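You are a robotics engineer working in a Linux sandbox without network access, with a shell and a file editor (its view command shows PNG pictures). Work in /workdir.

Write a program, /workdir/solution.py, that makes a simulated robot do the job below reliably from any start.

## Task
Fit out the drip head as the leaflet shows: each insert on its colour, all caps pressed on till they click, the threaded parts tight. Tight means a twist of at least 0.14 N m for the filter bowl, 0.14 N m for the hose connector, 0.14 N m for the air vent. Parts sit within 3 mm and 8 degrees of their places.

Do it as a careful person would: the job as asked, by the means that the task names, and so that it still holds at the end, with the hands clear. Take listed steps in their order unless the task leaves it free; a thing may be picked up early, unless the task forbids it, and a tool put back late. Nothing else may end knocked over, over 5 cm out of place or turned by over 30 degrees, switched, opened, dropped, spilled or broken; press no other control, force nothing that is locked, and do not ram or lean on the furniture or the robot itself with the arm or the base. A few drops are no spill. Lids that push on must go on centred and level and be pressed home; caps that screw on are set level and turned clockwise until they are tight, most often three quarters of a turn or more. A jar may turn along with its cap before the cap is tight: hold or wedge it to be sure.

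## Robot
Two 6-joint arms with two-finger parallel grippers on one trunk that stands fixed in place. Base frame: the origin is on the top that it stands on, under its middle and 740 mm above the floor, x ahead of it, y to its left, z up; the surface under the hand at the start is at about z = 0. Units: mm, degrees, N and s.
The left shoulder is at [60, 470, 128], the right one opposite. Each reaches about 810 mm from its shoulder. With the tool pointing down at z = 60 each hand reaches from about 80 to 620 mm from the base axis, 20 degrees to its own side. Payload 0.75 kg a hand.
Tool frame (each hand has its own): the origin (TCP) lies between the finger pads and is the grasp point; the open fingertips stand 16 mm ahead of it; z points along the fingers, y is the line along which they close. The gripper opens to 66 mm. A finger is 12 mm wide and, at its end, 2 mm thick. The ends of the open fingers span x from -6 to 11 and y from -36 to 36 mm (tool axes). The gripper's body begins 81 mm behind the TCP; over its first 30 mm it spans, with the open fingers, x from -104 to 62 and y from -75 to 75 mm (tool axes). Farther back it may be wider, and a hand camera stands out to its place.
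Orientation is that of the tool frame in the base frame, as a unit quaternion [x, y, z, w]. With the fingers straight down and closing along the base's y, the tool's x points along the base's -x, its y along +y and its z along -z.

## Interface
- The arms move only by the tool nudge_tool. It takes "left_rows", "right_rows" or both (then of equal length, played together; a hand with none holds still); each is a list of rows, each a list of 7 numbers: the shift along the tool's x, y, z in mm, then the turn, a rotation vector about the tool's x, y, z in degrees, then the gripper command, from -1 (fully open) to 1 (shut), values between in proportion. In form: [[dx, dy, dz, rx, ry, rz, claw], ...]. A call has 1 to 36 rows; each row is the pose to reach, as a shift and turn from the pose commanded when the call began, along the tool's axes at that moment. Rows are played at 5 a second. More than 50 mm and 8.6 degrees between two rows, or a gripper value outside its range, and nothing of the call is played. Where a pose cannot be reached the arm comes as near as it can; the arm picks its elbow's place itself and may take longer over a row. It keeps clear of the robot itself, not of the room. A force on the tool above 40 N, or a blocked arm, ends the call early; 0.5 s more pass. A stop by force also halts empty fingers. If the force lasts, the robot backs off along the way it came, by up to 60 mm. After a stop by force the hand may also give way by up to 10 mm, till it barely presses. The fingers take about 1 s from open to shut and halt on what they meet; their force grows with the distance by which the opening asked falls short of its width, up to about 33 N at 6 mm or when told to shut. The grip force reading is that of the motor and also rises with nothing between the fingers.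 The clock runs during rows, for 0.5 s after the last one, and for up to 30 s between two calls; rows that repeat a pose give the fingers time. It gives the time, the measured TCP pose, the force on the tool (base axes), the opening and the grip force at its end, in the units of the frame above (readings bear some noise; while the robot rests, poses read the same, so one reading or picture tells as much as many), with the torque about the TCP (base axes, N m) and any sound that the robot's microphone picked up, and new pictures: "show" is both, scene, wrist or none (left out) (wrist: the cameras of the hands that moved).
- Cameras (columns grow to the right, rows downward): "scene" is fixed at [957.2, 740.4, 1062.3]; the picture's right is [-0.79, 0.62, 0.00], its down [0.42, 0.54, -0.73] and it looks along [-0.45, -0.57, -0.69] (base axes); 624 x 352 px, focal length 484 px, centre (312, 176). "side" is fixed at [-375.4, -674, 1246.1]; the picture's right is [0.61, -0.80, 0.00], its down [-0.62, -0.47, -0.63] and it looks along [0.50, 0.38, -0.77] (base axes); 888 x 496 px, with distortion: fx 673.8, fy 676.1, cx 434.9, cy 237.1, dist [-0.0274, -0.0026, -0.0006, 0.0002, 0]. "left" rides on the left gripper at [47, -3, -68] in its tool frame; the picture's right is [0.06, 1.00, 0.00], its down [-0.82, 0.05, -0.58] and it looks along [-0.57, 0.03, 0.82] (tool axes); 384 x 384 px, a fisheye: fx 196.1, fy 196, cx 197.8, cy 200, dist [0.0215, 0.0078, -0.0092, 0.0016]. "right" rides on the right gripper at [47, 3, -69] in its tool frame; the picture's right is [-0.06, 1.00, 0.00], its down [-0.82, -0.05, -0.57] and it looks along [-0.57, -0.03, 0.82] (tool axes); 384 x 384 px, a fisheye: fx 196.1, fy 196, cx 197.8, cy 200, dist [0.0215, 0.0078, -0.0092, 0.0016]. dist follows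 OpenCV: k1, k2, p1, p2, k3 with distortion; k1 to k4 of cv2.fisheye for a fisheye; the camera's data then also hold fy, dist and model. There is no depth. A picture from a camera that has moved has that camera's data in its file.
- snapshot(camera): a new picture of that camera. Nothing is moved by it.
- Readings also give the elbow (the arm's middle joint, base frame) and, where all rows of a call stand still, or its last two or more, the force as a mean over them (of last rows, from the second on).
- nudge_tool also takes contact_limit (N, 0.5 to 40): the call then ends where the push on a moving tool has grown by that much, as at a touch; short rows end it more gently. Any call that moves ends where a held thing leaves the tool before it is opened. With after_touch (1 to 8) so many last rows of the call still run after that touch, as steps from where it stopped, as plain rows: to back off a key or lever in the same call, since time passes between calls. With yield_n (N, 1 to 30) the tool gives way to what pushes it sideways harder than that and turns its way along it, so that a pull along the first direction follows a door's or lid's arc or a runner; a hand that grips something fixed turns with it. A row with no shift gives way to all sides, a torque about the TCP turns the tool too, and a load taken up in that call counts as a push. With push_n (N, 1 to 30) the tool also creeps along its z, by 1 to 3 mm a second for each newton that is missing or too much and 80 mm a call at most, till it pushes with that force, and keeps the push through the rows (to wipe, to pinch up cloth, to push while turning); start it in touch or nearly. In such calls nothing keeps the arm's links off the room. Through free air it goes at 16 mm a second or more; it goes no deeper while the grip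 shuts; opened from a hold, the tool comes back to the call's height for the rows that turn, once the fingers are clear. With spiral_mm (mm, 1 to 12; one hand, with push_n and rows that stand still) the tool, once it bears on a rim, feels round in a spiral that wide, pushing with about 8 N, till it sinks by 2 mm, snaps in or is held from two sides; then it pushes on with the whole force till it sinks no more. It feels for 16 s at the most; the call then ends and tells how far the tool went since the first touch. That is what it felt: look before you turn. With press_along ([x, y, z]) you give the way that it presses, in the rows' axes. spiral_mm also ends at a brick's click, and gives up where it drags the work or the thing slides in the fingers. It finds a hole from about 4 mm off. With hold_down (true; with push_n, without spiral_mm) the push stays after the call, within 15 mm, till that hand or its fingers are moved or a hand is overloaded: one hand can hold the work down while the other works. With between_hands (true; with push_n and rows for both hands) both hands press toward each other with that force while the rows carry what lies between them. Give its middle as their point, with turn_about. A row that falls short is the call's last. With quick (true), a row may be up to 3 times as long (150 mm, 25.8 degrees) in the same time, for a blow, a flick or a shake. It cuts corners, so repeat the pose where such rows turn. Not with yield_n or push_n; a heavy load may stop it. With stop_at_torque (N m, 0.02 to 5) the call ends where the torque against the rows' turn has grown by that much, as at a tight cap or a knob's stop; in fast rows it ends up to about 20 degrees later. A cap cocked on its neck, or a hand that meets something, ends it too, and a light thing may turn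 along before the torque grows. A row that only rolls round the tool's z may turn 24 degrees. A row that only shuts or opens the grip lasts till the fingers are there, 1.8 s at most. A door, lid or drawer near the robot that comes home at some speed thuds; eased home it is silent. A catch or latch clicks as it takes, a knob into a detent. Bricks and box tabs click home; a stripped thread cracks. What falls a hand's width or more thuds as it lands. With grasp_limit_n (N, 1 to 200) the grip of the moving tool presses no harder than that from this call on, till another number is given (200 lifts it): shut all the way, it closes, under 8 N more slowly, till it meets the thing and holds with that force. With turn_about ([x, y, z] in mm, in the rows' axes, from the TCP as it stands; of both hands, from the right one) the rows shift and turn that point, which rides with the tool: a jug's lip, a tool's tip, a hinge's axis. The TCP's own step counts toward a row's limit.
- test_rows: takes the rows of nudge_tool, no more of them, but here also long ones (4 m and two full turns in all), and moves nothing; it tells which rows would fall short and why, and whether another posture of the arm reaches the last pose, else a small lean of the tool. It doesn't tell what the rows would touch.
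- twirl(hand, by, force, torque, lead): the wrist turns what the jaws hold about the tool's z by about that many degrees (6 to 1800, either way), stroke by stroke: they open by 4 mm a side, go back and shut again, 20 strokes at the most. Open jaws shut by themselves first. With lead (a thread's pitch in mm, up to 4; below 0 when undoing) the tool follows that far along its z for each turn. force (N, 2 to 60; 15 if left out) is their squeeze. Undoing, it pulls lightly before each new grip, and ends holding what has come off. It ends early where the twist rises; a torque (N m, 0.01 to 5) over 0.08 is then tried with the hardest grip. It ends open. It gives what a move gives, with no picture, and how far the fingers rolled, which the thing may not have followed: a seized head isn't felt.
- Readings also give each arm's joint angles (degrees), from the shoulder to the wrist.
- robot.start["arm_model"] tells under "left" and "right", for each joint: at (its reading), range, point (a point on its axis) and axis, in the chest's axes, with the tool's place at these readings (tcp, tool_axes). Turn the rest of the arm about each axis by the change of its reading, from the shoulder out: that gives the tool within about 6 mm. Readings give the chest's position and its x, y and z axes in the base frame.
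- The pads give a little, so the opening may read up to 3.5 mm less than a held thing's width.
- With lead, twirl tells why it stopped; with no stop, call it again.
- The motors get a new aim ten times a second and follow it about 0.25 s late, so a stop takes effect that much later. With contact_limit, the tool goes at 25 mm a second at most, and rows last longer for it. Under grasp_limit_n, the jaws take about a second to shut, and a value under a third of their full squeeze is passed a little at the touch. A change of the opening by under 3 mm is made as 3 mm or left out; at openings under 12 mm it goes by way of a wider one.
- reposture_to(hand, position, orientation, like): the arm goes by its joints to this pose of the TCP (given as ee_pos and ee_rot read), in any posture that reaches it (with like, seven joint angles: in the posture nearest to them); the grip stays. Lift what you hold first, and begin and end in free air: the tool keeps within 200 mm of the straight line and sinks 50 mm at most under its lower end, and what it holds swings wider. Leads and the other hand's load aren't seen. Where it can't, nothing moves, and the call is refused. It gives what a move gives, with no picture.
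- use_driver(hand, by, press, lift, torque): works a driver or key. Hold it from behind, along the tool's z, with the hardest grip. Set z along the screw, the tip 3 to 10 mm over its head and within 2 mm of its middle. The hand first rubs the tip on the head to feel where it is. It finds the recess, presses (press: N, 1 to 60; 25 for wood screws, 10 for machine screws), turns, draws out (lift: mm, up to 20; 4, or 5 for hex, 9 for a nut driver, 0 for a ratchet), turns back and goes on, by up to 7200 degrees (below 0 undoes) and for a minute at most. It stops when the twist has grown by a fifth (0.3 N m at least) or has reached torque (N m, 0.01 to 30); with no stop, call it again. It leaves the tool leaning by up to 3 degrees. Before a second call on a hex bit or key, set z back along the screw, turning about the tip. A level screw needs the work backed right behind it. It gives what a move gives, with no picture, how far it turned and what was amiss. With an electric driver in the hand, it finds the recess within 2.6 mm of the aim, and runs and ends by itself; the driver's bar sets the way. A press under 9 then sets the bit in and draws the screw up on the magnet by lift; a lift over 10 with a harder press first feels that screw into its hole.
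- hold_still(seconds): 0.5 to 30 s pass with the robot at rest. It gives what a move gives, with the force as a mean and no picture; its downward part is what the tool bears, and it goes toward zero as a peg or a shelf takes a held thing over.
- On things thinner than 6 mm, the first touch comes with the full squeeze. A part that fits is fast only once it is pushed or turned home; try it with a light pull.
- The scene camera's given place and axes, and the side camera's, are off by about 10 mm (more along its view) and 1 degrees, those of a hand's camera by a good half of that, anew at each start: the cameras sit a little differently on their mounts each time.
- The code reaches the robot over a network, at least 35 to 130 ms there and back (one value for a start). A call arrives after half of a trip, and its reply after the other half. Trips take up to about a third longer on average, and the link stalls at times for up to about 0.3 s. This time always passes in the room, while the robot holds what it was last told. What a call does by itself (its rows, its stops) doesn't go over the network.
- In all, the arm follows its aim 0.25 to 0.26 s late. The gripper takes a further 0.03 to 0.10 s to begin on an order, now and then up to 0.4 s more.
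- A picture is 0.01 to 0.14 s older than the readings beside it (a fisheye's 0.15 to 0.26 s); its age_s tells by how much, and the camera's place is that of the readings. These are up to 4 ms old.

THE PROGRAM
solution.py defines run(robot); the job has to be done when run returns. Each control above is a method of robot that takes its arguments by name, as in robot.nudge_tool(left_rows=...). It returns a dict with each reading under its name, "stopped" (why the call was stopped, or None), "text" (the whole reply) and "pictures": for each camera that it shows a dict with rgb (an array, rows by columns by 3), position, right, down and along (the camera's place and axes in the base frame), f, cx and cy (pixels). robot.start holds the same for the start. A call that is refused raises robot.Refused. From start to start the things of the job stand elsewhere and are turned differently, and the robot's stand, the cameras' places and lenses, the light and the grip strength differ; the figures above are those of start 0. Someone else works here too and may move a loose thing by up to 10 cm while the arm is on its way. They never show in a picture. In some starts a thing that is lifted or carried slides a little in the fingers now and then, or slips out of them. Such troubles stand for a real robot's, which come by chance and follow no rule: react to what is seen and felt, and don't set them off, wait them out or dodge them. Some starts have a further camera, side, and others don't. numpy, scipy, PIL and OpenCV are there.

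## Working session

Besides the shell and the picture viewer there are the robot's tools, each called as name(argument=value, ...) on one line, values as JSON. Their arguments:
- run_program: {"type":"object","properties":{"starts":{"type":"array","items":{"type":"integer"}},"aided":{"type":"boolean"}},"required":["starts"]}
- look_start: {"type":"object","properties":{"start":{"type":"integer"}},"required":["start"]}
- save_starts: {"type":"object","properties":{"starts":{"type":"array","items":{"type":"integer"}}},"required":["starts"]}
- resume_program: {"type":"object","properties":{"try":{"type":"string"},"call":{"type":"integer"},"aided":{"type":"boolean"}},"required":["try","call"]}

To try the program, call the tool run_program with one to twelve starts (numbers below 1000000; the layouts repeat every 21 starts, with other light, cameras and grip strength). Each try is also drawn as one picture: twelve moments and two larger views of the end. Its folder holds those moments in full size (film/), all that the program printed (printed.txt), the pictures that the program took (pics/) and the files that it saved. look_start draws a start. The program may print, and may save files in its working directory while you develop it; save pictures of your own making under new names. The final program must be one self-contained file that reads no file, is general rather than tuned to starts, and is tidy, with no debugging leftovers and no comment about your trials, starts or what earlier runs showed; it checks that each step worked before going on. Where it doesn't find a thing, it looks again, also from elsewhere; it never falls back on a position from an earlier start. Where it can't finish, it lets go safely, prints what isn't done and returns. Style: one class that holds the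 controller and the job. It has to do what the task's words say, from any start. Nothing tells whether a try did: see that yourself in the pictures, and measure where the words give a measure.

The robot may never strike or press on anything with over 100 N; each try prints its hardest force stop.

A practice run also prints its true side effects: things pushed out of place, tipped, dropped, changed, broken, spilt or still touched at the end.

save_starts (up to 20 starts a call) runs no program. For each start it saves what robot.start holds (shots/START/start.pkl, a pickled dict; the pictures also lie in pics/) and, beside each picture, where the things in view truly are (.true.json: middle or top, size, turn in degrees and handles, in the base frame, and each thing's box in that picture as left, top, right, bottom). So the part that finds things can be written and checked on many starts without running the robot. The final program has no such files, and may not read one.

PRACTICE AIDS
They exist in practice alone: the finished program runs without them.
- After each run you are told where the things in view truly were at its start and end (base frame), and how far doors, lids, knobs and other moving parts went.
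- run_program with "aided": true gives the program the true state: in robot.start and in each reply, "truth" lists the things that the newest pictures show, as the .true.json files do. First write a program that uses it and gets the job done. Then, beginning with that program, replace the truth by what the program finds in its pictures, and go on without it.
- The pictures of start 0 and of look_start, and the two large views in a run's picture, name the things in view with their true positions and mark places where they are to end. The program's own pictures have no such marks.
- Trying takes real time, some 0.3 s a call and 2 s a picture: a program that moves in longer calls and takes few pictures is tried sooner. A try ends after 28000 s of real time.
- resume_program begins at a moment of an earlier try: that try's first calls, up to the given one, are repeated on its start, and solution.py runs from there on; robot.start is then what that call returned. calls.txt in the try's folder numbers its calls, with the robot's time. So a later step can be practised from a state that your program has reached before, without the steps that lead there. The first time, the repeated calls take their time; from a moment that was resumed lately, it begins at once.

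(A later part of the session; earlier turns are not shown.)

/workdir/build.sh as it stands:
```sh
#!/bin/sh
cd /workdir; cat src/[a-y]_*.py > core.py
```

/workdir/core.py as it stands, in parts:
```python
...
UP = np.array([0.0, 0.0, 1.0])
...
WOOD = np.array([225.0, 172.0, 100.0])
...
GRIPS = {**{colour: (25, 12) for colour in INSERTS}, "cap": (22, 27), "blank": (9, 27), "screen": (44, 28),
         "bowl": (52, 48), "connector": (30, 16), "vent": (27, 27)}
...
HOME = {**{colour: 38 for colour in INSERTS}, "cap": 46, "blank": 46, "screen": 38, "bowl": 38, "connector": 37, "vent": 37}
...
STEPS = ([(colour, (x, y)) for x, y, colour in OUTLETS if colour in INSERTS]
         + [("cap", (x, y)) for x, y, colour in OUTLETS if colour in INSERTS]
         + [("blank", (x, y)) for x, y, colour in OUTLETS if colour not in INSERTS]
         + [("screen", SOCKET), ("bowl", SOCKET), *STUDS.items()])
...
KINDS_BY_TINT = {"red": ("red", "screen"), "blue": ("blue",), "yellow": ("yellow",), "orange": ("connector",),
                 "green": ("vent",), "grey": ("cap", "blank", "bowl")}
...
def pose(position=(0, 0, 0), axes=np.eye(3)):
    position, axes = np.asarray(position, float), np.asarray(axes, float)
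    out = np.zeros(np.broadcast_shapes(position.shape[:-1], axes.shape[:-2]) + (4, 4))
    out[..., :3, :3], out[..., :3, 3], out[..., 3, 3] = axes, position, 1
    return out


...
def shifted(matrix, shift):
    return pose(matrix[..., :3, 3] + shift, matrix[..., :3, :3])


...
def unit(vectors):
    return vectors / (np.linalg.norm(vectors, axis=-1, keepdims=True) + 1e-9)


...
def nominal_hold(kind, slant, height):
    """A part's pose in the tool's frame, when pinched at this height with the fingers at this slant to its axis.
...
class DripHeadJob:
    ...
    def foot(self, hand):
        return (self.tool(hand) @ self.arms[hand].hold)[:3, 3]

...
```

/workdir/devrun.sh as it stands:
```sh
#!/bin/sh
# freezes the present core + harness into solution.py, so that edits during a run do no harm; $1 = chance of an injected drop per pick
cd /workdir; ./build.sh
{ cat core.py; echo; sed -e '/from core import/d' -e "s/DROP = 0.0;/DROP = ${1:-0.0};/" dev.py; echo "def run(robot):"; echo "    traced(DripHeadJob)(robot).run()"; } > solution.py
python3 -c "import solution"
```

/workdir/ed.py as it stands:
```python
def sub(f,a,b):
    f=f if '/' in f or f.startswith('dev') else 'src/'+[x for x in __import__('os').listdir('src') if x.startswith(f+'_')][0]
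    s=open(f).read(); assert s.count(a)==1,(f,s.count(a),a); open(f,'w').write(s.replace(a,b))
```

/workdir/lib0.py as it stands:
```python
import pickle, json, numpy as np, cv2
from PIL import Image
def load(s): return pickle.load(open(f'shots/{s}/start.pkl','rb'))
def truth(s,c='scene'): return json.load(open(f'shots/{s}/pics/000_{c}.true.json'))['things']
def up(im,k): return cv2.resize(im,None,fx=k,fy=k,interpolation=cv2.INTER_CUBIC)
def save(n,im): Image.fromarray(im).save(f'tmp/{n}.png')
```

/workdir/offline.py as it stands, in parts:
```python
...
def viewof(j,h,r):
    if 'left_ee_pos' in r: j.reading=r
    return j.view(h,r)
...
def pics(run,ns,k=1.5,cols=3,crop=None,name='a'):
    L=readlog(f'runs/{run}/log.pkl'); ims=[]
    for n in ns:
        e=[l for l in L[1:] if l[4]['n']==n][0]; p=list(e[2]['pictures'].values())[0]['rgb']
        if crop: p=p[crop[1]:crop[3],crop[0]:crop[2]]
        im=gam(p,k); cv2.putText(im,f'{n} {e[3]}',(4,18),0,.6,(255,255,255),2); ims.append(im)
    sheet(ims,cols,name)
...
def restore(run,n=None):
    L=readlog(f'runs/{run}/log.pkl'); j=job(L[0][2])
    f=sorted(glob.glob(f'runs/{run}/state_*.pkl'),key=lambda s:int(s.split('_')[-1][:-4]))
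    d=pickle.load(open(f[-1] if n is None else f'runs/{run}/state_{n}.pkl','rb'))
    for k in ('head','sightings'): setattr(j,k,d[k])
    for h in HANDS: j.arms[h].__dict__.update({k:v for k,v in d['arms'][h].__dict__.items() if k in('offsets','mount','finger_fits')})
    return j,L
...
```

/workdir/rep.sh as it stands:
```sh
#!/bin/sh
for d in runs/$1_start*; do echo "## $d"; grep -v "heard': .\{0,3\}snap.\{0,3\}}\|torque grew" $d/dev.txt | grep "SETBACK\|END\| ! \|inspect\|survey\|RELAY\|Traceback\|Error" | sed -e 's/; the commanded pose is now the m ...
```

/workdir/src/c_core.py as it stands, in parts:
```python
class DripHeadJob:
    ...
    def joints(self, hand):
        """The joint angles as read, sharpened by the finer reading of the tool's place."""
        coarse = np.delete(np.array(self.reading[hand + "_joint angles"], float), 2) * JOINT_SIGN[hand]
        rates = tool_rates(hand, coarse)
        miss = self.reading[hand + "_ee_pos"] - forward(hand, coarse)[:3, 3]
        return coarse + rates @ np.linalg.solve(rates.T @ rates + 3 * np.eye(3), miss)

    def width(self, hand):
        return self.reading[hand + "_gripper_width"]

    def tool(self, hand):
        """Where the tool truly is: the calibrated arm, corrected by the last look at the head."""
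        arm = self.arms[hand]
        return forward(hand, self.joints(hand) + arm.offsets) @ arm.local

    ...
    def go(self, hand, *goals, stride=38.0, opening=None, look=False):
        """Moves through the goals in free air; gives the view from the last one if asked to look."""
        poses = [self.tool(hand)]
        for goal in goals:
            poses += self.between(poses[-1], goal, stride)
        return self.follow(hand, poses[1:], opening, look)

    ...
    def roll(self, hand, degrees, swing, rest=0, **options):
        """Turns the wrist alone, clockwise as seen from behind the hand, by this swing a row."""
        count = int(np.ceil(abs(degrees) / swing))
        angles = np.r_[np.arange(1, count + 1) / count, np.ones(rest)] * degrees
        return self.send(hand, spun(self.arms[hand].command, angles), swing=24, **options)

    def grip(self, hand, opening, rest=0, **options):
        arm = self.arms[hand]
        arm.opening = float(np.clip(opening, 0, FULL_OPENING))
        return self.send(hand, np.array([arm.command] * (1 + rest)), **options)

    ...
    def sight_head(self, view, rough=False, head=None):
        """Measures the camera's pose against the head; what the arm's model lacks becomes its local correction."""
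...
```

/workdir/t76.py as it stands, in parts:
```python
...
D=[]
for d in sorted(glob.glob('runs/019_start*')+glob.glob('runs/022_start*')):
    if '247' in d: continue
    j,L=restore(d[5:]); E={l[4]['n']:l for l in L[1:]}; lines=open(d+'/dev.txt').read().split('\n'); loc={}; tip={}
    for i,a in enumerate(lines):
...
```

```bash
cd /workdir && python3 - <<'E'
from ed import sub
sub('e','''            keep = ((colours[sides[0][1]] != colours[sides[1][1]])''','''            if reach > 3 and kind not in KINDS_BY_TINT["grey"]:
                contrasts -= np.outer(contrasts @ unit(WOOD), unit(WOOD))
            keep = ((colours[sides[0][1]] != colours[sides[1][1]])''')
sub('e','''        The spread is how far that pose may be off, along and about the given axes.
''','''        The spread is how far that pose may be off, along and about the given axes. From afar, a coloured part's edges are
        sought by their hue alone, which the table's seams and shadows lack.
''')
sub('a','''# The threads' pitch, and the wrist's torque (N m, its own friction included) as a thread runs free, is tight and ends.
PITCH, RUNNING, TIGHT, HARD_STOP = 3.0, 0.18, 0.26, 0.36
''','''# The threads' pitch and their length in degrees.
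PITCH, THREAD = 3.0, 1080.0

# The wrist's torque (N m, its own friction included) as a thread runs free, is tight and ends.
RUNNING, TIGHT, HARD_STOP = 0.18, 0.26, 0.36
''')
sub('g','''        start = min(self.foot(hand)[2], HOME[kind] + 3 * PITCH)
        for stroke in range(int(6 * 360 / span) + 2):
            before = self.joints(hand)[5]
            reply = self.roll(hand, span, 10 if turned + span < 2.8 * 360 else 7, stop_at_torque=0.15)
''','''        start = min(self.foot(hand)[2], HOME[kind] + PITCH * THREAD / 360)
        for stroke in range(int(THREAD / span) + 7):
            before, angle = self.joints(hand)[5], min(span, THREAD + 30 - turned if turned < THREAD else 150)
            reply = self.roll(hand, angle, 10 if turned + angle < THREAD - 70 else 7, stop_at_torque=0.15)
''')
sub('g','''turned > 3.5 * 360)''','''turned >= THREAD)''')
sub('g','''        self.grip(hand, self.width(hand) + 9)
        part, arm.held, arm.hold = arm.held, None, None
        self.go(hand, shifted(tool, (above - tool[2, 3]) * UP), stride=8)
''','''        self.grip(hand, max(self.width(hand), GRIPS[kind][1]) + 9)
        part, arm.held, arm.hold = arm.held, None, None
        self.go(hand, pose((*goal[:2, 3], above), tool[:3, :3]), stride=8)
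''')
E
./build.sh; grep -h -B0 "head None" runs/019_*/dev.txt runs/022_*/dev.txt | wc -l; cat > t79.py <<'E'
from offline import *
import re,core
ot=core.track; last=[None]
def tr(*a,**k):
    last[0]=ot(*a,**k); return last[0]
core.track=tr
for d in sorted(glob.glob('runs/019_start*')+glob.glob('runs/022_start*')):
    lines=open(d+'/dev.txt').read().split('\n'); ns=[int(a[1:].split()[0]) for a in lines if 'head None' in a]
    if not ns: continue
    j,L=restore(d[5:]); E={l[4]['n']:l for l in L[1:]}
    for n in ns:
        l=E[n]; k=[s[0] for s in STEPS].index(l[3]); j.fitted=[Record(kind=a,seat=(*b,HOME[a])) for a,b in STEPS[:k]]
        h=list(l[2]['pictures'])[0]; j.arms[h].held=Record(kind=l[3]); j.arms[h].hold=nominal_hold(l[3],0,GRIPS[l[3]][0]); v=viewof(j,h,l[2]); j.sight_head(v); f=last[0]; print(d[9:],n,l[3],f.count,round(f.share,2),f.moved); j.arms[h].held=None; j.arms[h].local=np.eye(4)
E
python3 t79.py
```

```text
77
start210 296 connector 30 0.48 [-0.24 -0.46 -0.85  0.18  0.09 -0.19]
start210 343 vent 28 0.4 [-0.12 -1.06 -0.37  0.19  0.14 -0.13]
start211 294 connector 25 0.4 [-0.47 -0.35 -0.97  0.14 -0.08  0.  ]
start211 344 vent 7 0.16 [-0.06 -0.14 -0.67  0.1  -0.    0.04]
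start212 296 connector 33 0.53 [ 0.5  -0.62 -0.21  0.17  0.14  0.02]
start212 357 vent 32 0.47 [ 1.19 -1.2   1.25  0.08  0.15 -0.09]
start213 294 connector 29 0.45 [ 0.37 -0.72 -0.87  0.18  0.09  0.03]
start213 357 vent 30 0.45 [ 0.27 -1.06  0.72  0.14  0.02 -0.02]
start219 311 connector 27 0.43 [-0.41  0.17 -0.44  0.04 -0.   -0.11]
start219 356 vent 14 0.26 [ 0.03 -0.57 -0.06  0.06  0.07 -0.17]
start220 382 connector 29 0.47 [ 0.32  0.27 -0.19  0.05  0.15  0.05]
start220 442 vent 22 0.34 [ 0.18 -0.51 -0.05  0.05  0.18 -0.15]
start221 305 connector 36 0.54 [ 0.62 -0.28  0.15  0.05  0.14  0.04]
start221 358 vent 31 0.43 [ 0.78 -0.34  0.42  0.04  0.2  -0.02]
start223 311 connector 30 0.41 [-0.49 -0.86 -0.46  0.14 -0.05  0.05]
start223 378 vent 12 0.26 [ 1.43 -0.31 -0.83  0.12  0.26  0.06]
start225 292 connector 29 0.48 [ 0.34 -1.28 -1.16  0.36  0.22 -0.1 ]
start225 402 vent 18 0.35 [ 0.6  -1.3   0.49  0.14  0.17 -0.19]
start228 337 connector 40 0.62 [ 0.22 -0.98  0.7   0.03 -0.    0.03]
start228 384 vent 34 0.49 [ 0.56 -0.86  0.26  0.13  0.13 -0.08]
start229 328 connector 31 0.47 [-0.45 -0.81 -0.03  0.12 -0.02 -0.08]
start229 372 vent 27 0.37 [ 0.06 -0.57 -0.6   0.11  0.21 -0.16]
start235 291 connector 41 0.53 [-0.04 -0.59 -0.3   0.16  0.01 -0.01]
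start235 343 vent 51 0.61 [ 0.3  -1.01  0.93  0.03  0.19 -0.3 ]
start236 295 connector 37 0.51 [-0.96 -0.75 -0.74  0.2  -0.08 -0.14]
start236 365 vent 37 0.49 [-0.77 -1.08 -0.56  0.2   0.05 -0.14]
start237 311 connector 31 0.53 [-0.38 -0.89  0.27  0.08 -0.11  0.09]
start237 363 vent 23 0.36 [ 0.3  -1.12  0.18  0.14  0.1  -0.2 ]
start238 326 connector 30 0.52 [-0.78 -1.16 -0.09  0.19 -0.04 -0.11]
start238 377 vent 9 0.19 [ 0.07 -1.08 -0.04  0.15  0.07 -0.14]
start239 316 connector 36 0.53 [ 0.04 -0.83  0.09  0.08 -0.    0.09]
start241 327 connector 36 0.52 [ 0.62  0.26  0.28 -0.04  0.14 -0.03]
start241 389 vent 31 0.44 [ 0.59 -0.07 -0.07 -0.01  0.27 -0.15]
start243 309 connector 30 0.47 [-0.15 -0.35  0.57 -0.    0.12 -0.14]
start243 356 vent 30 0.42 [ 0.65 -0.11  0.56 -0.07  0.26 -0.22]
start248 314 connector 32 0.5 [-0.55 -1.55 -0.3   0.22 -0.04  0.05]
start248 373 vent 8 0.17 [ 0.27 -0.08 -0.02  0.    0.07 -0.02]
start250 292 connector 40 0.56 [-0.09 -0.75 -0.38  0.2   0.06 -0.06]
start250 349 vent 27 0.34 [ 0.19  0.02 -1.21  0.1   0.28 -0.04]
```

```bash
cd /workdir && ./devrun.sh
```

```text
(no output)
```

run_program(starts=[247,252,253,254,255,261,263,265,267,272,270,260], aided=true)

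```text
start 247: the program ran to its end; ended at 730 s after 385 calls; force stops 0; side effects: none; picture: runs/023_start247/film.png
truly, at the start (base frame, mm): red flow insert middle [471.0, -305.0, 17.0], turned -77.0 degrees; blue flow insert middle [279.0, -491.0, 17.0], turned -117.0 degrees; yellow flow insert middle [363.0, -233.0, 17.0], turned 115.0 degrees; yellow flow insert middle [436.0, -423.0, 17.0], turned -55.0 degrees; red flow insert middle [148.0, -118.0, 17.0], turned -41.0 degrees; blue flow insert middle [298.0, -305.0, 17.0], turned -85.0 degrees; filter screen middle [92.0, -111.0, 28.0], turned -47.0 degrees; clear outlet cap middle [219.0, -567.0, 21.0], turned -81.0 degrees; clear outlet cap middle [421.0, -145.0, 21.0], turned -59.0 degrees; blanking cap middle [289.0, -377.0, 8.0], turned 111.0 degrees; clear outlet cap middle [527.0, -369.0, 21.0], turned 12.0 degrees; clear outlet cap middle [412.0, -15.0, 21.0], turned 40.0 degrees; clear outlet cap middle [71.0, -187.0, 21.0], turned 177.0 degrees; clear outlet cap middle [413.0, -280.0, 21.0], turned 109.0 degrees; blanking cap middle [397.0, -534.0, 8.0], turned -158.0 degrees; filter bowl middle [201.0, 170.0, 33.0], turned -107.0 degrees
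truly, at the end (base frame, mm): red flow insert middle [252.0, -95.0, 55.0], turned -37.0 degrees; blue flow insert middle [252.0, -145.0, 55.0], turned -46.0 degrees; yellow flow insert middle [252.0, -45.0, 55.0], turned 175.0 degrees; yellow flow insert middle [308.0, -195.0, 55.0], turned -14.0 degrees; red flow insert middle [308.0, -45.0, 55.0], turned -60.0 degrees; blue flow insert middle [308.0, -95.0, 55.0], turned -64.0 degrees; filter screen middle [280.0, 22.0, 66.0], turned -66.0 degrees; clear outlet cap middle [308.0, -95.0, 67.0], turned -109.0 degrees; clear outlet cap middle [252.0, -45.0, 67.0], turned -28.0 degrees; blanking cap middle [308.0, -145.0, 54.0], turned 142.0 degrees; clear outlet cap middle [252.0, -95.0, 67.0], turned 63.0 degrees; clear outlet cap middle [252.0, -145.0, 67.0], turned 50.0 degrees; clear outlet cap middle [308.0, -45.0, 67.0], turned 149.0 degrees; clear outlet cap middle [308.0, -195.0, 67.0], turned 130.0 degrees; blanking cap middle [252.0, -195.0, 54.0], turned -87.0 degrees; filter bowl middle [280.0, 23.0, 71.0], turned 59.0 degrees

start 252: the program ran to its end; ended at 770 s after 396 calls; force stops 0; side effects: none; picture: runs/023_start252/film.png
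truly, at the start (base frame, mm): red flow insert middle [263.0, -17.0, 29.0], turned 163.0 degrees; blue flow insert middle [281.0, -430.0, 17.0], turned 118.0 degrees; yellow flow insert middle [127.0, -188.0, 17.0], turned -77.0 degrees; yellow flow insert middle [510.0, -130.0, 17.0], turned -77.0 degrees; red flow insert middle [428.0, -194.0, 17.0], turned 125.0 degrees; blue flow insert middle [459.0, -372.0, 17.0], turned -34.0 degrees; filter screen middle [234.0, 387.0, 28.0], turned 16.0 degrees; clear outlet cap middle [338.0, -340.0, 21.0], turned 124.0 degrees; clear outlet cap middle [119.0, -85.0, 21.0], turned 93.0 degrees; blanking cap middle [446.0, -297.0, 8.0], turned 53.0 degrees; clear outlet cap middle [546.0, -270.0, 21.0], turned -8.0 degrees; clear outlet cap middle [443.0, 3.0, 21.0], turned 8.0 degrees; clear outlet cap middle [569.0, -452.0, 21.0], turned 18.0 degrees; clear outlet cap middle [382.0, -236.0, 21.0], turned 175.0 degrees; blanking cap middle [475.0, -191.0, 8.0], turned 80.0 degrees; filter bowl middle [487.0, 173.0, 33.0], turned -133.0 degrees
truly, at the end (base frame, mm): red flow insert middle [358.0, 5.0, 55.0], turned -137.0 degrees; blue flow insert middle [358.0, -45.0, 55.0], turned 167.0 degrees; yellow flow insert middle [302.0, 5.0, 55.0], turned -98.0 degrees; yellow flow insert middle [358.0, -145.0, 55.0], turned -68.0 degrees; red flow insert middle [302.0, -45.0, 55.0], turned 144.0 degrees; blue flow insert middle [302.0, -95.0, 55.0], turned 15.0 degrees; filter screen middle [330.0, 73.0, 66.0], turned 36.0 degrees; clear outlet cap middle [358.0, -45.0, 67.0], turned 163.0 degrees; clear outlet cap middle [358.0, 5.0, 67.0], turned 72.0 degrees; blanking cap middle [358.0, -95.0, 54.0], turned 83.0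 degrees; clear outlet cap middle [302.0, -45.0, 67.0], turned 31.0 degrees; clear outlet cap middle [302.0, -95.0, 67.0], turned 17.0 degrees; clear outlet cap middle [302.0, 5.0, 67.0], turned 77.0 degrees; clear outlet cap middle [358.0, -145.0, 67.0], turned -175.0 degrees; blanking cap middle [302.0, -145.0, 54.0], turned 99.0 degrees; filter bowl middle [330.0, 73.0, 71.0], turned 2.0 degrees

start 253: the program ran to its end; ended at 778 s after 398 calls; force stops 0; side effects: none; picture: runs/023_start253/film.png
truly, at the start (base frame, mm): red flow insert middle [136.0, -90.0, 17.0], turned 170.0 degrees; blue flow insert middle [384.0, -219.0, 17.0], turned -105.0 degrees; yellow flow insert middle [266.0, -438.0, 17.0], turned 170.0 degrees; yellow flow insert middle [228.0, 34.0, 17.0], turned -12.0 degrees; red flow insert middle [440.0, -334.0, 17.0], turned -50.0 degrees; blue flow insert middle [370.0, -348.0, 17.0], turned 24.0 degrees; filter screen middle [136.0, 44.0, 28.0], turned 157.0 degrees; clear outlet cap middle [212.0, -137.0, 21.0], turned 1.0 degrees; clear outlet cap middle [338.0, -278.0, 21.0], turned 29.0 degrees; blanking cap middle [492.0, -46.0, 8.0], turned 87.0 degrees; clear outlet cap middle [498.0, -394.0, 21.0], turned 180.0 degrees; clear outlet cap middle [482.0, 70.0, 21.0], turned 119.0 degrees; clear outlet cap middle [146.0, -137.0, 21.0], turned 178.0 degrees; clear outlet cap middle [386.0, -440.0, 21.0], turned -144.0 degrees; blanking cap middle [417.0, -270.0, 8.0], turned 115.0 degrees; filter bowl middle [431.0, 158.0, 33.0], turned -21.0 degrees
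truly, at the end (base frame, mm): red flow insert middle [358.0, 5.0, 55.0], turned 150.0 degrees; blue flow insert middle [302.0, -95.0, 55.0], turned -87.0 degrees; yellow flow insert middle [302.0, 5.0, 55.0], turned -141.0 degrees; yellow flow insert middle [358.0, -145.0, 55.0], turned -31.0 degrees; red flow insert middle [302.0, -45.0, 55.0], turned -10.0 degrees; blue flow insert middle [358.0, -45.0, 55.0], turned 64.0 degrees; filter screen middle [330.0, 74.0, 66.0], turned 164.0 degrees; clear outlet cap middle [358.0, -145.0, 67.0], turned -21.0 degrees; clear outlet cap middle [302.0, 5.0, 67.0], turned 58.0 degrees; blanking cap middle [302.0, -145.0, 54.0], turned 96.0 degrees; clear outlet cap middle [302.0, -95.0, 67.0], turned -132.0 degrees; clear outlet cap middle [358.0, 5.0, 67.0], turned 99.0 degrees; clear outlet cap middle [358.0, -45.0, 67.0], turned 158.0 degrees; clear outlet cap middle [302.0, -45.0, 67.0], turned -85.0 degrees; blanking cap middle [358.0, -95.0, 54.0], turned 134.0 degrees; filter bowl middle [330.0, 73.0, 71.0], turned 124.0 degrees

start 254: the program ran to its end; ended at 770 s after 387 calls; force stops 0; side effects: none; picture: runs/023_start254/film.png
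truly, at the start (base frame, mm): red flow insert middle [248.0, -259.0, 17.0], turned 127.0 degrees; blue flow insert middle [452.0, -367.0, 17.0], turned 86.0 degrees; yellow flow insert middle [355.0, -583.0, 17.0], turned 82.0 degrees; yellow flow insert middle [191.0, -492.0, 17.0], turned -160.0 degrees; red flow insert middle [482.0, -405.0, 17.0], turned 175.0 degrees; blue flow insert middle [400.0, -268.0, 17.0], turned 75.0 degrees; filter screen middle [351.0, 240.0, 28.0], turned -86.0 degrees; clear outlet cap middle [453.0, -34.0, 21.0], turned 78.0 degrees; clear outlet cap middle [462.0, -173.0, 21.0], turned 73.0 degrees; blanking cap middle [465.0, -483.0, 8.0], turned 137.0 degrees; clear outlet cap middle [473.0, -97.0, 21.0], turned -160.0 degrees; clear outlet cap middle [297.0, -530.0, 21.0], turned 28.0 degrees; clear outlet cap middle [211.0, 19.0, 21.0], turned -137.0 degrees; clear outlet cap middle [150.0, -366.0, 21.0], turned 102.0 degrees; blanking cap middle [61.0, -279.0, 8.0], turned 106.0 degrees; filter bowl middle [138.0, -50.0, 33.0], turned -85.0 degrees
truly, at the end (base frame, mm): red flow insert middle [358.0, -45.0, 55.0], turned 128.0 degrees; blue flow insert middle [302.0, -145.0, 55.0], turned 127.0 degrees; yellow flow insert middle [358.0, -195.0, 55.0], turned 63.0 degrees; yellow flow insert middle [302.0, -45.0, 55.0], turned -139.0 degrees; red flow insert middle [302.0, -95.0, 55.0], turned -134.0 degrees; blue flow insert middle [358.0, -95.0, 55.0], turned 95.0 degrees; filter screen middle [330.0, 24.0, 66.0], turned -105.0 degrees; clear outlet cap middle [302.0, -95.0, 67.0], turned 89.0 degrees; clear outlet cap middle [302.0, -45.0, 67.0], turned 94.0 degrees; blanking cap middle [302.0, -195.0, 54.0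], turned -173.0 degrees; clear outlet cap middle [302.0, -145.0, 67.0], turned -149.0 degrees; clear outlet cap middle [358.0, -195.0, 67.0], turned 80.0 degrees; clear outlet cap middle [358.0, -45.0, 67.0], turned -157.0 degrees; clear outlet cap middle [358.0, -95.0, 67.0], turned 33.0 degrees; blanking cap middle [358.0, -145.0, 54.0], turned 76.0 degrees; filter bowl middle [330.0, 23.0, 71.0], turned 100.0 degrees

start 255: the program ran to its end; ended at 782 s after 414 calls; force stops 0; side effects: none; picture: runs/023_start255/film.png
truly, at the start (base frame, mm): red flow insert middle [62.0, -317.0, 17.0], turned -89.0 degrees; blue flow insert middle [449.0, -392.0, 17.0], turned 0.0 degrees; yellow flow insert middle [492.0, -152.0, 17.0], turned -132.0 degrees; yellow flow insert middle [333.0, -332.0, 17.0], turned -23.0 degrees; red flow insert middle [472.0, -463.0, 17.0], turned -15.0 degrees; blue flow insert middle [97.0, -130.0, 17.0], turned 11.0 degrees; filter screen middle [119.0, 89.0, 28.0], turned -148.0 degrees; clear outlet cap middle [477.0, -256.0, 21.0], turned -29.0 degrees; clear outlet cap middle [171.0, -380.0, 21.0], turned -13.0 degrees; blanking cap middle [397.0, -280.0, 8.0], turned 160.0 degrees; clear outlet cap middle [482.0, -323.0, 21.0], turned -41.0 degrees; clear outlet cap middle [473.0, -34.0, 21.0], turned -2.0 degrees; clear outlet cap middle [141.0, -67.0, 21.0], turned -141.0 degrees; clear outlet cap middle [526.0, -483.0, 21.0], turned -86.0 degrees; blanking cap middle [231.0, -516.0, 8.0], turned -13.0 degrees; filter bowl middle [219.0, 272.0, 33.0], turned 11.0 degrees
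truly, at the end (base frame, mm): red flow insert middle [358.0, 5.0, 55.0], turned -10.0 degrees; blue flow insert middle [302.0, -95.0, 55.0], turned 49.0 degrees; yellow flow insert middle [302.0, 5.0, 55.0], turned -113.0 degrees; yellow flow insert middle [358.0, -145.0, 55.0], turned -4.0 degrees; red flow insert middle [302.0, -45.0, 55.0], turned 44.0 degrees; blue flow insert middle [358.0, -45.0, 55.0], turned -10.0 degrees; filter screen middle [330.0, 74.0, 66.0], turned -121.0 degrees; clear outlet cap middle [302.0, -95.0, 67.0], turned 0.0 degrees; clear outlet cap middle [358.0, -145.0, 67.0], turned -61.0 degrees; blanking cap middle [302.0, -145.0, 54.0], turned 180.0 degrees; clear outlet cap middle [302.0, -45.0, 67.0], turned -2.0 degrees; clear outlet cap middle [358.0, 5.0, 67.0], turned 8.0 degrees; clear outlet cap middle [358.0, -45.0, 67.0], turned -162.0 degrees; clear outlet cap middle [302.0, 5.0, 67.0], turned -27.0 degrees; blanking cap middle [358.0, -95.0, 54.0], turned 7.0 degrees; filter bowl middle [330.0, 73.0, 71.0], turned 140.0 degrees

start 261: the program ran to its end; ended at 820 s after 421 calls; force stops 0; side effects: none; picture: runs/023_start261/film.png
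truly, at the start (base frame, mm): red flow insert middle [263.0, -381.0, 6.0], turned -70.0 degrees; blue flow insert middle [188.0, -204.0, 17.0], turned -135.0 degrees; yellow flow insert middle [204.0, -431.0, 17.0], turned 92.0 degrees; yellow flow insert middle [199.0, 50.0, 17.0], turned -48.0 degrees; red flow insert middle [138.0, -125.0, 17.0], turned 106.0 degrees; blue flow insert middle [407.0, -511.0, 17.0], turned -33.0 degrees; filter screen middle [434.0, 173.0, 28.0], turned 176.0 degrees; clear outlet cap middle [445.0, -120.0, 21.0], turned -28.0 degrees; clear outlet cap middle [568.0, -437.0, 21.0], turned 47.0 degrees; blanking cap middle [418.0, -378.0, 8.0], turned 103.0 degrees; clear outlet cap middle [343.0, -450.0, 21.0], turned -104.0 degrees; clear outlet cap middle [476.0, -58.0, 21.0], turned 71.0 degrees; clear outlet cap middle [56.0, -288.0, 21.0], turned -9.0 degrees; clear outlet cap middle [514.0, -232.0, 21.0], turned -126.0 degrees; blanking cap middle [442.0, -241.0, 8.0], turned -31.0 degrees; filter bowl middle [462.0, 98.0, 33.0], turned -48.0 degrees
truly, at the end (base frame, mm): red flow insert middle [358.0, 5.0, 55.0], turned 154.0 degrees; blue flow insert middle [358.0, -45.0, 55.0], turned -145.0 degrees; yellow flow insert middle [302.0, 5.0, 55.0], turned 51.0 degrees; yellow flow insert middle [358.0, -145.0, 55.0], turned -77.0 degrees; red flow insert middle [302.0, -45.0, 55.0], turned 89.0 degrees; blue flow insert middle [302.0, -95.0, 55.0], turned -32.0 degrees; filter screen middle [330.0, 73.0, 66.0], turned 157.0 degrees; clear outlet cap middle [302.0, -45.0, 67.0], turned -8.0 degrees; clear outlet cap middle [302.0, 5.0, 67.0], turned 106.0 degrees; blanking cap middle [358.0, -95.0, 54.0], turned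 144.0 degrees; clear outlet cap middle [358.0, -145.0, 67.0], turned -53.0 degrees; clear outlet cap middle [358.0, 5.0, 67.0], turned 92.0 degrees; clear outlet cap middle [358.0, -45.0, 67.0], turned -129.0 degrees; clear outlet cap middle [302.0, -95.0, 67.0], turned -96.0 degrees; blanking cap middle [302.0, -145.0, 54.0], turned -10.0 degrees; filter bowl middle [330.0, 73.0, 71.0], turned 98.0 degrees

start 263: the program ran to its end; ended at 785 s after 404 calls; force stops 0; side effects: none; picture: runs/023_start263/film.png
truly, at the start (base frame, mm): red flow insert middle [261.0, -137.0, 29.0], turned 108.0 degrees; blue flow insert middle [513.0, -207.0, 17.0], turned 67.0 degrees; yellow flow insert middle [280.0, -282.0, 27.0], turned -159.0 degrees; yellow flow insert middle [357.0, -532.0, 17.0], turned -130.0 degrees; red flow insert middle [192.0, 19.0, 17.0], turned -96.0 degrees; blue flow insert middle [264.0, -222.0, 17.0], turned 149.0 degrees; filter screen middle [499.0, 162.0, 28.0], turned -72.0 degrees; clear outlet cap middle [543.0, -265.0, 21.0], turned 42.0 degrees; clear outlet cap middle [388.0, -384.0, 21.0], turned -104.0 degrees; blanking cap middle [378.0, -229.0, 8.0], turned 140.0 degrees; clear outlet cap middle [264.0, -450.0, 21.0], turned -57.0 degrees; clear outlet cap middle [516.0, -367.0, 21.0], turned -11.0 degrees; clear outlet cap middle [459.0, -444.0, 21.0], turned 136.0 degrees; clear outlet cap middle [175.0, -85.0, 21.0], turned -57.0 degrees; blanking cap middle [451.0, -147.0, 8.0], turned 101.0 degrees; filter bowl middle [307.0, 347.0, 33.0], turned 16.0 degrees
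truly, at the end (base frame, mm): red flow insert middle [302.0, -45.0, 55.0], turned 168.0 degrees; blue flow insert middle [302.0, -95.0, 55.0], turned 97.0 degrees; yellow flow insert middle [302.0, 5.0, 55.0], turned -138.0 degrees; yellow flow insert middle [358.0, -145.0, 55.0], turned -140.0 degrees; red flow insert middle [358.0, 5.0, 55.0], turned -87.0 degrees; blue flow insert middle [358.0, -45.0, 55.0], turned 150.0 degrees; filter screen middle [330.0, 73.0, 66.0], turned -103.0 degrees; clear outlet cap middle [302.0, -95.0, 67.0], turned 82.0 degrees; clear outlet cap middle [358.0, -145.0, 67.0], turned -64.0 degrees; blanking cap middle [358.0, -95.0, 54.0], turned 151.0 degrees; clear outlet cap middle [358.0, -45.0, 67.0], turned 64.0 degrees; clear outlet cap middle [302.0, -45.0, 67.0], turned 39.0 degrees; clear outlet cap middle [302.0, 5.0, 67.0], turned -165.0 degrees; clear outlet cap middle [358.0, 5.0, 67.0], turned -38.0 degrees; blanking cap middle [302.0, -145.0, 54.0], turned 109.0 degrees; filter bowl middle [330.0, 73.0, 71.0], turned 151.0 degrees

start 265: the program ran to its end; ended at 835 s after 396 calls; force stops 3, the hardest at 40 N; side effects: none; picture: runs/023_start265/film.png
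truly, at the start (base frame, mm): red flow insert middle [102.0, -54.0, 17.0], turned 14.0 degrees; blue flow insert middle [187.0, -566.0, 17.0], turned -101.0 degrees; yellow flow insert middle [395.0, -516.0, 17.0], turned 85.0 degrees; yellow flow insert middle [100.0, -340.0, 6.0], turned 142.0 degrees; red flow insert middle [91.0, 10.0, 17.0], turned 88.0 degrees; blue flow insert middle [197.0, -340.0, 6.0], turned 11.0 degrees; filter screen middle [10.0, 95.0, 28.0], turned 159.0 degrees; clear outlet cap middle [129.0, -272.0, 21.0], turned -126.0 degrees; clear outlet cap middle [192.0, -239.0, 21.0], turned -51.0 degrees; blanking cap middle [409.0, -378.0, 8.0], turned -25.0 degrees; clear outlet cap middle [374.0, -219.0, 21.0], turned -179.0 degrees; clear outlet cap middle [356.0, -331.0, 21.0], turned -127.0 degrees; clear outlet cap middle [512.0, -423.0, 21.0], turned 72.0 degrees; clear outlet cap middle [439.0, -118.0, 21.0], turned 55.0 degrees; blanking cap middle [342.0, -518.0, 8.0], turned -4.0 degrees; filter bowl middle [432.0, 294.0, 33.0], turned -35.0 degrees
truly, at the end (base frame, mm): red flow insert middle [308.0, -95.0, 55.0], turned -6.0 degrees; blue flow insert middle [252.0, -195.0, 55.0], turned -31.0 degrees; yellow flow insert middle [252.0, -95.0, 55.0], turned 155.0 degrees; yellow flow insert middle [308.0, -245.0, 55.0], turned 9.0 degrees; red flow insert middle [252.0, -145.0, 55.0], turned 108.0 degrees; blue flow insert middle [308.0, -145.0, 55.0], turned -62.0 degrees; filter screen middle [280.0, -28.0, 66.0], turned 158.0 degrees; clear outlet cap middle [308.0, -95.0, 67.0], turned -136.0 degrees; clear outlet cap middle [308.0, -145.0, 67.0], turned -1.0 degrees; blanking cap middle [252.0, -245.0, 54.0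], turned 14.0 degrees; clear outlet cap middle [252.0, -95.0, 67.0], turned -150.0 degrees; clear outlet cap middle [308.0, -245.0, 67.0], turned -108.0 degrees; clear outlet cap middle [252.0, -145.0, 67.0], turned 135.0 degrees; clear outlet cap middle [252.0, -195.0, 67.0], turned 65.0 degrees; blanking cap middle [308.0, -195.0, 54.0], turned 56.0 degrees; filter bowl middle [280.0, -27.0, 80.0], turned 82.0 degrees
Stopped: the bowl part could not be fitted (none was found).
Not fitted: bowl, connector, vent

start 267: the program ran to its end; ended at 757 s after 390 calls; force stops 0; side effects: none; picture: runs/023_start267/film.png
truly, at the start (base frame, mm): red flow insert middle [415.0, -124.0, 17.0], turned -78.0 degrees; blue flow insert middle [280.0, -285.0, 17.0], turned -25.0 degrees; yellow flow insert middle [57.0, -71.0, 17.0], turned -7.0 degrees; yellow flow insert middle [351.0, -336.0, 17.0], turned -140.0 degrees; red flow insert middle [383.0, -122.0, 17.0], turned 62.0 degrees; blue flow insert middle [214.0, -163.0, 29.0], turned -175.0 degrees; filter screen middle [88.0, 260.0, 28.0], turned -156.0 degrees; clear outlet cap middle [213.0, -528.0, 21.0], turned 169.0 degrees; clear outlet cap middle [421.0, -51.0, 21.0], turned 44.0 degrees; blanking cap middle [387.0, -411.0, 8.0], turned 13.0 degrees; clear outlet cap middle [279.0, -336.0, 21.0], turned 87.0 degrees; clear outlet cap middle [26.0, -264.0, 21.0], turned 119.0 degrees; clear outlet cap middle [405.0, -221.0, 21.0], turned -77.0 degrees; clear outlet cap middle [470.0, -342.0, 21.0], turned 44.0 degrees; blanking cap middle [371.0, -513.0, 8.0], turned 19.0 degrees; filter bowl middle [158.0, -14.0, 33.0], turned -57.0 degrees
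truly, at the end (base frame, mm): red flow insert middle [252.0, -95.0, 55.0], turned -58.0 degrees; blue flow insert middle [252.0, -145.0, 55.0], turned -5.0 degrees; yellow flow insert middle [308.0, -195.0, 55.0], turned 63.0 degrees; yellow flow insert middle [252.0, -45.0, 55.0], turned -90.0 degrees; red flow insert middle [308.0, -45.0, 55.0], turned 72.0 degrees; blue flow insert middle [308.0, -95.0, 55.0], turned -114.0 degrees; filter screen middle [280.0, 23.0, 66.0], turned -76.0 degrees; clear outlet cap middle [308.0, -45.0, 67.0], turned 169.0 degrees; clear outlet cap middle [252.0, -145.0, 67.0], turned 53.0 degrees; blanking cap middle [252.0, -195.0, 54.0], turned 63.0 degrees; clear outlet cap middle [308.0, -195.0, 67.0], turned 106.0 degrees; clear outlet cap middle [308.0, -95.0, 67.0], turned 78.0 degrees; clear outlet cap middle [252.0, -45.0, 67.0], turned -47.0 degrees; clear outlet cap middle [252.0, -95.0, 67.0], turned 83.0 degrees; blanking cap middle [308.0, -145.0, 54.0], turned 78.0 degrees; filter bowl middle [280.0, 23.0, 71.0], turned 123.0 degrees

start 272: the program ran to its end; ended at 824 s after 418 calls; force stops 0; side effects: none; picture: runs/023_start272/film.png
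truly, at the start (base frame, mm): red flow insert middle [383.0, -211.0, 6.0], turned -18.0 degrees; blue flow insert middle [141.0, -127.0, 17.0], turned 104.0 degrees; yellow flow insert middle [336.0, -232.0, 17.0], turned 51.0 degrees; yellow flow insert middle [207.0, -129.0, 17.0], turned 28.0 degrees; red flow insert middle [210.0, -201.0, 17.0], turned 3.0 degrees; blue flow insert middle [219.0, -462.0, 17.0], turned -174.0 degrees; filter screen middle [172.0, 52.0, 28.0], turned -5.0 degrees; clear outlet cap middle [436.0, -355.0, 21.0], turned -7.0 degrees; clear outlet cap middle [413.0, -252.0, 21.0], turned 157.0 degrees; blanking cap middle [446.0, -201.0, 8.0], turned -118.0 degrees; clear outlet cap middle [322.0, -543.0, 21.0], turned 63.0 degrees; clear outlet cap middle [421.0, 45.0, 21.0], turned -5.0 degrees; clear outlet cap middle [100.0, -247.0, 21.0], turned 70.0 degrees; clear outlet cap middle [222.0, -520.0, 21.0], turned -79.0 degrees; blanking cap middle [347.0, -345.0, 8.0], turned 150.0 degrees; filter bowl middle [38.0, 190.0, 33.0], turned -24.0 degrees
truly, at the end (base frame, mm): red flow insert middle [358.0, 5.0, 55.0], turned -47.0 degrees; blue flow insert middle [358.0, -45.0, 55.0], turned 75.0 degrees; yellow flow insert middle [302.0, 5.0, 55.0], turned 71.0 degrees; yellow flow insert middle [358.0, -145.0, 55.0], turned 8.0 degrees; red flow insert middle [302.0, -45.0, 55.0], turned 3.0 degrees; blue flow insert middle [302.0, -95.0, 55.0], turned -114.0 degrees; filter screen middle [330.0, 74.0, 66.0], turned 15.0 degrees; clear outlet cap middle [302.0, -45.0, 67.0], turned 34.0 degrees; clear outlet cap middle [302.0, -95.0, 67.0], turned -173.0 degrees; blanking cap middle [302.0, -145.0, 54.0], turned -98.0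 degrees; clear outlet cap middle [358.0, 5.0, 67.0], turned -98.0 degrees; clear outlet cap middle [358.0, -45.0, 67.0], turned -65.0 degrees; clear outlet cap middle [358.0, -145.0, 67.0], turned 40.0 degrees; clear outlet cap middle [302.0, 5.0, 67.0], turned 52.0 degrees; blanking cap middle [358.0, -95.0, 54.0], turned -179.0 degrees; filter bowl middle [330.0, 73.0, 71.0], turned 171.0 degrees

start 270: the program ran to its end; ended at 780 s after 403 calls; force stops 0; side effects: none; picture: runs/023_start270/film.png
truly, at the start (base frame, mm): red flow insert middle [590.0, -170.0, 17.0], turned 160.0 degrees; blue flow insert middle [456.0, -461.0, 17.0], turned -73.0 degrees; yellow flow insert middle [65.0, -262.0, 17.0], turned -135.0 degrees; yellow flow insert middle [393.0, -371.0, 17.0], turned -95.0 degrees; red flow insert middle [379.0, -314.0, 17.0], turned -52.0 degrees; blue flow insert middle [463.0, -244.0, 17.0], turned -64.0 degrees; filter screen middle [215.0, 23.0, 28.0], turned 152.0 degrees; clear outlet cap middle [314.0, -518.0, 21.0], turned -89.0 degrees; clear outlet cap middle [427.0, -333.0, 21.0], turned -86.0 degrees; blanking cap middle [487.0, -316.0, 8.0], turned 162.0 degrees; clear outlet cap middle [379.0, -415.0, 21.0], turned 154.0 degrees; clear outlet cap middle [182.0, -487.0, 21.0], turned -73.0 degrees; clear outlet cap middle [112.0, -56.0, 21.0], turned 30.0 degrees; clear outlet cap middle [379.0, -200.0, 21.0], turned 86.0 degrees; blanking cap middle [168.0, -387.0, 8.0], turned -84.0 degrees; filter bowl middle [209.0, 306.0, 33.0], turned -162.0 degrees
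truly, at the end (base frame, mm): red flow insert middle [358.0, 5.0, 55.0], turned -172.0 degrees; blue flow insert middle [358.0, -45.0, 55.0], turned -23.0 degrees; yellow flow insert middle [358.0, -145.0, 55.0], turned -179.0 degrees; yellow flow insert middle [302.0, 5.0, 55.0], turned -55.0 degrees; red flow insert middle [302.0, -45.0, 55.0], turned -12.0 degrees; blue flow insert middle [302.0, -95.0, 55.0], turned -34.0 degrees; filter screen middle [330.0, 72.0, 66.0], turned 163.0 degrees; clear outlet cap middle [358.0, -145.0, 67.0], turned -99.0 degrees; clear outlet cap middle [302.0, -45.0, 67.0], turned -46.0 degrees; blanking cap middle [302.0, -145.0, 54.0], turned -168.0 degrees; clear outlet cap middle [302.0, 5.0, 67.0], turned -156.0 degrees; clear outlet cap middle [358.0, 5.0, 67.0], turned 97.0 degrees; clear outlet cap middle [358.0, -45.0, 67.0], turned 1.0 degrees; clear outlet cap middle [302.0, -95.0, 67.0], turned 87.0 degrees; blanking cap middle [358.0, -95.0, 54.0], turned 55.0 degrees; filter bowl middle [330.0, 73.0, 71.0], turned -7.0 degrees

start 260: the program ran to its end; ended at 760 s after 395 calls; force stops 0; side effects: none; picture: runs/023_start260/film.png
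truly, at the start (base frame, mm): red flow insert middle [429.0, -51.0, 17.0], turned 128.0 degrees; blue flow insert middle [405.0, -394.0, 17.0], turned 49.0 degrees; yellow flow insert middle [217.0, -162.0, 17.0], turned -64.0 degrees; yellow flow insert middle [169.0, -106.0, 17.0], turned 158.0 degrees; red flow insert middle [223.0, -107.0, 17.0], turned -54.0 degrees; blue flow insert middle [287.0, -437.0, 17.0], turned 91.0 degrees; filter screen middle [277.0, 227.0, 28.0], turned 45.0 degrees; clear outlet cap middle [160.0, -153.0, 21.0], turned 104.0 degrees; clear outlet cap middle [422.0, -271.0, 21.0], turned -82.0 degrees; blanking cap middle [481.0, -384.0, 8.0], turned -55.0 degrees; clear outlet cap middle [386.0, -452.0, 21.0], turned -159.0 degrees; clear outlet cap middle [452.0, -148.0, 21.0], turned 9.0 degrees; clear outlet cap middle [458.0, -90.0, 21.0], turned 79.0 degrees; clear outlet cap middle [584.0, -402.0, 21.0], turned -154.0 degrees; blanking cap middle [228.0, -494.0, 8.0], turned -125.0 degrees; filter bowl middle [199.0, 86.0, 33.0], turned 91.0 degrees
truly, at the end (base frame, mm): red flow insert middle [358.0, 5.0, 55.0], turned 146.0 degrees; blue flow insert middle [302.0, -95.0, 55.0], turned 97.0 degrees; yellow flow insert middle [302.0, 5.0, 55.0], turned -64.0 degrees; yellow flow insert middle [358.0, -145.0, 55.0], turned 138.0 degrees; red flow insert middle [302.0, -45.0, 55.0], turned -64.0 degrees; blue flow insert middle [358.0, -45.0, 55.0], turned 141.0 degrees; filter screen middle [330.0, 73.0, 66.0], turned 45.0 degrees; clear outlet cap middle [358.0, 5.0, 67.0], turned 94.0 degrees; clear outlet cap middle [358.0, -145.0, 67.0], turned -61.0 degrees; blanking cap middle [302.0, -145.0, 54.0], turned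 -16.0 degrees; clear outlet cap middle [358.0, -45.0, 67.0], turned -100.0 degrees; clear outlet cap middle [302.0, 5.0, 67.0], turned 28.0 degrees; clear outlet cap middle [302.0, -95.0, 67.0], turned 101.0 degrees; clear outlet cap middle [302.0, -45.0, 67.0], turned -105.0 degrees; blanking cap middle [358.0, -95.0, 54.0], turned -55.0 degrees; filter bowl middle [330.0, 73.0, 71.0], turned -93.0 degrees
```

```bash
cd /workdir; ./rep.sh 023 150 | grep -v "every row\|admitted True\|survey right$\|survey left$\|inspect" | head -70;  awk '/===== bowl/{f=1} f' runs/023_start265/dev.txt | cut -c1-220 | head -60
```

```text
## runs/023_start247
[385 t730] END 18
## runs/023_start252
[396 t770] END 18
## runs/023_start253
[231 t442] SETBACK the screen part is not where it was seen
[398 t778] END 18
## runs/023_start254
[387 t770] END 18
## runs/023_start255
[414 t782] END 18
## runs/023_start260
[226 t410] SETBACK the screen part is not where it was seen
[288 t539] plan connector [475.06  73.16  18.01] tip 0 left slant 12 cost 7.1 RELAY [410. 280.   0.]
[395 t760] END 18
## runs/023_start261
[108 t218] plan red [ 262.22 -383.97    6.13] tip 90 right slant -90 cost 28.0 RELAY [ 201.95 -220.      5.8 ]
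[120 t244] plan red [ 187.38 -220.      6.27] tip 90 right slant -48 cost 17.2 RELAY [ 180.  -150.    -0.5]
[421 t820] END 18
## runs/023_start263
[290 t562] plan connector [487.37  21.85  17.58] tip 0 left slant 24 cost 8.3 RELAY [470. 215.   0.]
[404 t785] END 18
## runs/023_start265
[86 t181] plan yellow [ 102.94 -342.56    6.06] tip 90 right slant 61 cost 26.1 RELAY [  90.  -185.    -0.5]
[113 t230] plan blue [ 198.64 -343.44    6.  ] tip 90 right slant 61 cost 16.5 RELAY [  50.  -140.    -0.5]
[277 t532]    ! {'stopped': 'stopped in row 13 (left hand): the force on the tool passed its limit at 40 N (the readings are from after the stop)'}
[278 t534] SETBACK the bowl part sits cocked on its thread
[280 t536]    ! {'stopped': 'stopped in row 3 (left hand): the force on the tool passed its limit at 40 N (the readings are from after the stop)'}
[281 t538]    ! {'stopped': 'stopped in row 4 (left hand): the force on the tool passed its limit at 40 N (the readings are from after the stop)'}
[290 t562] SETBACK the bowl part is not where it was seen
[301 t598] survey right 12
[312 t624] survey left 12
[324 t652] survey right -12
[337 t684] survey left -12
[349 t713] survey right 24
[361 t747] survey left 24
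[373 t777] survey right -24
[385 t806] survey left -24
[396 t835] END 15
## runs/023_start267
[390 t757] END 18
## runs/023_start270
[403 t780] END 18
## runs/023_start272
[107 t208] plan red [ 394.46 -212.43    5.65] tip 90 right slant -90 cost 26.1 RELAY [186.53 -85.32   5.8 ]
[121 t244] plan red [ 196.16 -100.77    5.96] tip 90 right slant -48 cost 17.0 RELAY [ 195.  -155.    -0.5]
[418 t824] END 18
[268 t507] ===== bowl (0, 143.2)
[268 t507] plan bowl [441.22 289.99  32.11] tip 0 left slant 0 cost 10.8 direct
[269 t511]   locate True [439.87 289.72  -0.66] moved [-3.93  1.81 -0.66]
[270 t513]   locate True [439.85 289.69  -0.29] moved [-0.02 -0.03  0.38]
[271 t514]   desc z 52.3 err [-0.86 -1.97  0.63] tilt 0.3 F [4.7, -1.3, 6.2] M [0.15, 0.4, -0.02]
[273 t518]   hold [ 0.07  0.32 62.82] [ 0.01 -0.  ] d [-0.29  0.32 -0.89] (154, 0.87) w 45.9
[274 t523]   head (152, 0.82) [-2.44  0.51  0.1  -0.13 -0.5   0.37]
[274 t523]   hold [ 1.4   0.14 63.1 ] [-0.01 -0.  ] d [ 1.33 -0.18  0.28] (112, 0.63) w 45.5
[275 t526]   desc z 58.3 err [-0.18 -0.61  1.34] tilt 0.2 F [14.0, -31.9, 4.9] M [0.41, 0.19, 0.01]
[276 t528]   desc z 48.2 err [-0.32 -0.55  2.2 ] tilt 0.5 F [13.8, -32.9, 6.3] M [0.52, 0.07, 0.06]
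[277 t532]    ! {'stopped': 'stopped in row 13 (left hand): the force on the tool passed its limit at 40 N (the readings are from after the stop); the commanded pose is now the measured one'}
[277 t532]   roll 325 q6 -52 z 47.4 F [5.5, -14.5, 6.0] M [0.54, 0.11, -0.04] w 45.5
[278 t534] SETBACK the bowl part sits cocked on its thread
[279 t535]   put_aside
[280 t536]    ! {'stopped': 'stopped in row 3 (left hand): the force on the tool passed its limit at 40 N (the readings are from after the stop); the commanded pose is now the measured one'}
[281 t538]    ! {'stopped': 'stopped in row 4 (left hand): the force on the tool passed its limit at 40 N (the readings are from after the stop); the commanded pose is now the measured one'}
[283 t546]   desc z 1.6 err [-0.94  1.38 -2.41] tilt 0.6 F [1.2, -4.5, 6.1] M [0.43, 0.03, 0.06]
[284 t547]   desc z -3.8 err [-0.8   0.29 -1.35] tilt 0.2 F [1.1, -7.0, 6.1] M [0.41, 0.12, 0.0]
[287 t552]   released []
[289 t557]    ! {'every row is in reach': ''}
[289 t557]   admitted True 6 [134.2  -29.21  64.  ] [-0. -1. -0.] [-0.  0. -1.]
[289 t557] plan bowl [134.2  -29.71  32.11] tip 0 right slant 0 cost 0.6 direct
[290 t562]   locate False [134.2  -29.71   0.  ] moved [0. 0. 0.]
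[290 t562]   examine bowl False 0 -> 0 [0. 0. 1.] False []
[290 t562] SETBACK the bowl part is not where it was seen
[292 t565]   inspect [134. -30.   0.] True []
[293 t567]   inspect [274. -30.   0.] True []
[295 t576]   inspect [64. 92.  0.] True []
[297 t584]   inspect [  64. -151.    0.] True []
[299 t591]   inspect [204.  92.   0.] True []
[299 t591]   inspect [ -6. -30.   0.] False []
[301 t598]   inspect [ 204. -151.    0.] True [('vent', 186, -137, 18, 0, 1.5)]
[301 t598] survey right 12
[312 t624] survey left 12
[324 t652] survey right -12
[337 t684] survey left -12
[349 t713] survey right 24
[361 t747] survey left 24
[373 t777] survey right -24
[385 t806] survey left -24
[396 t835] END 15
```

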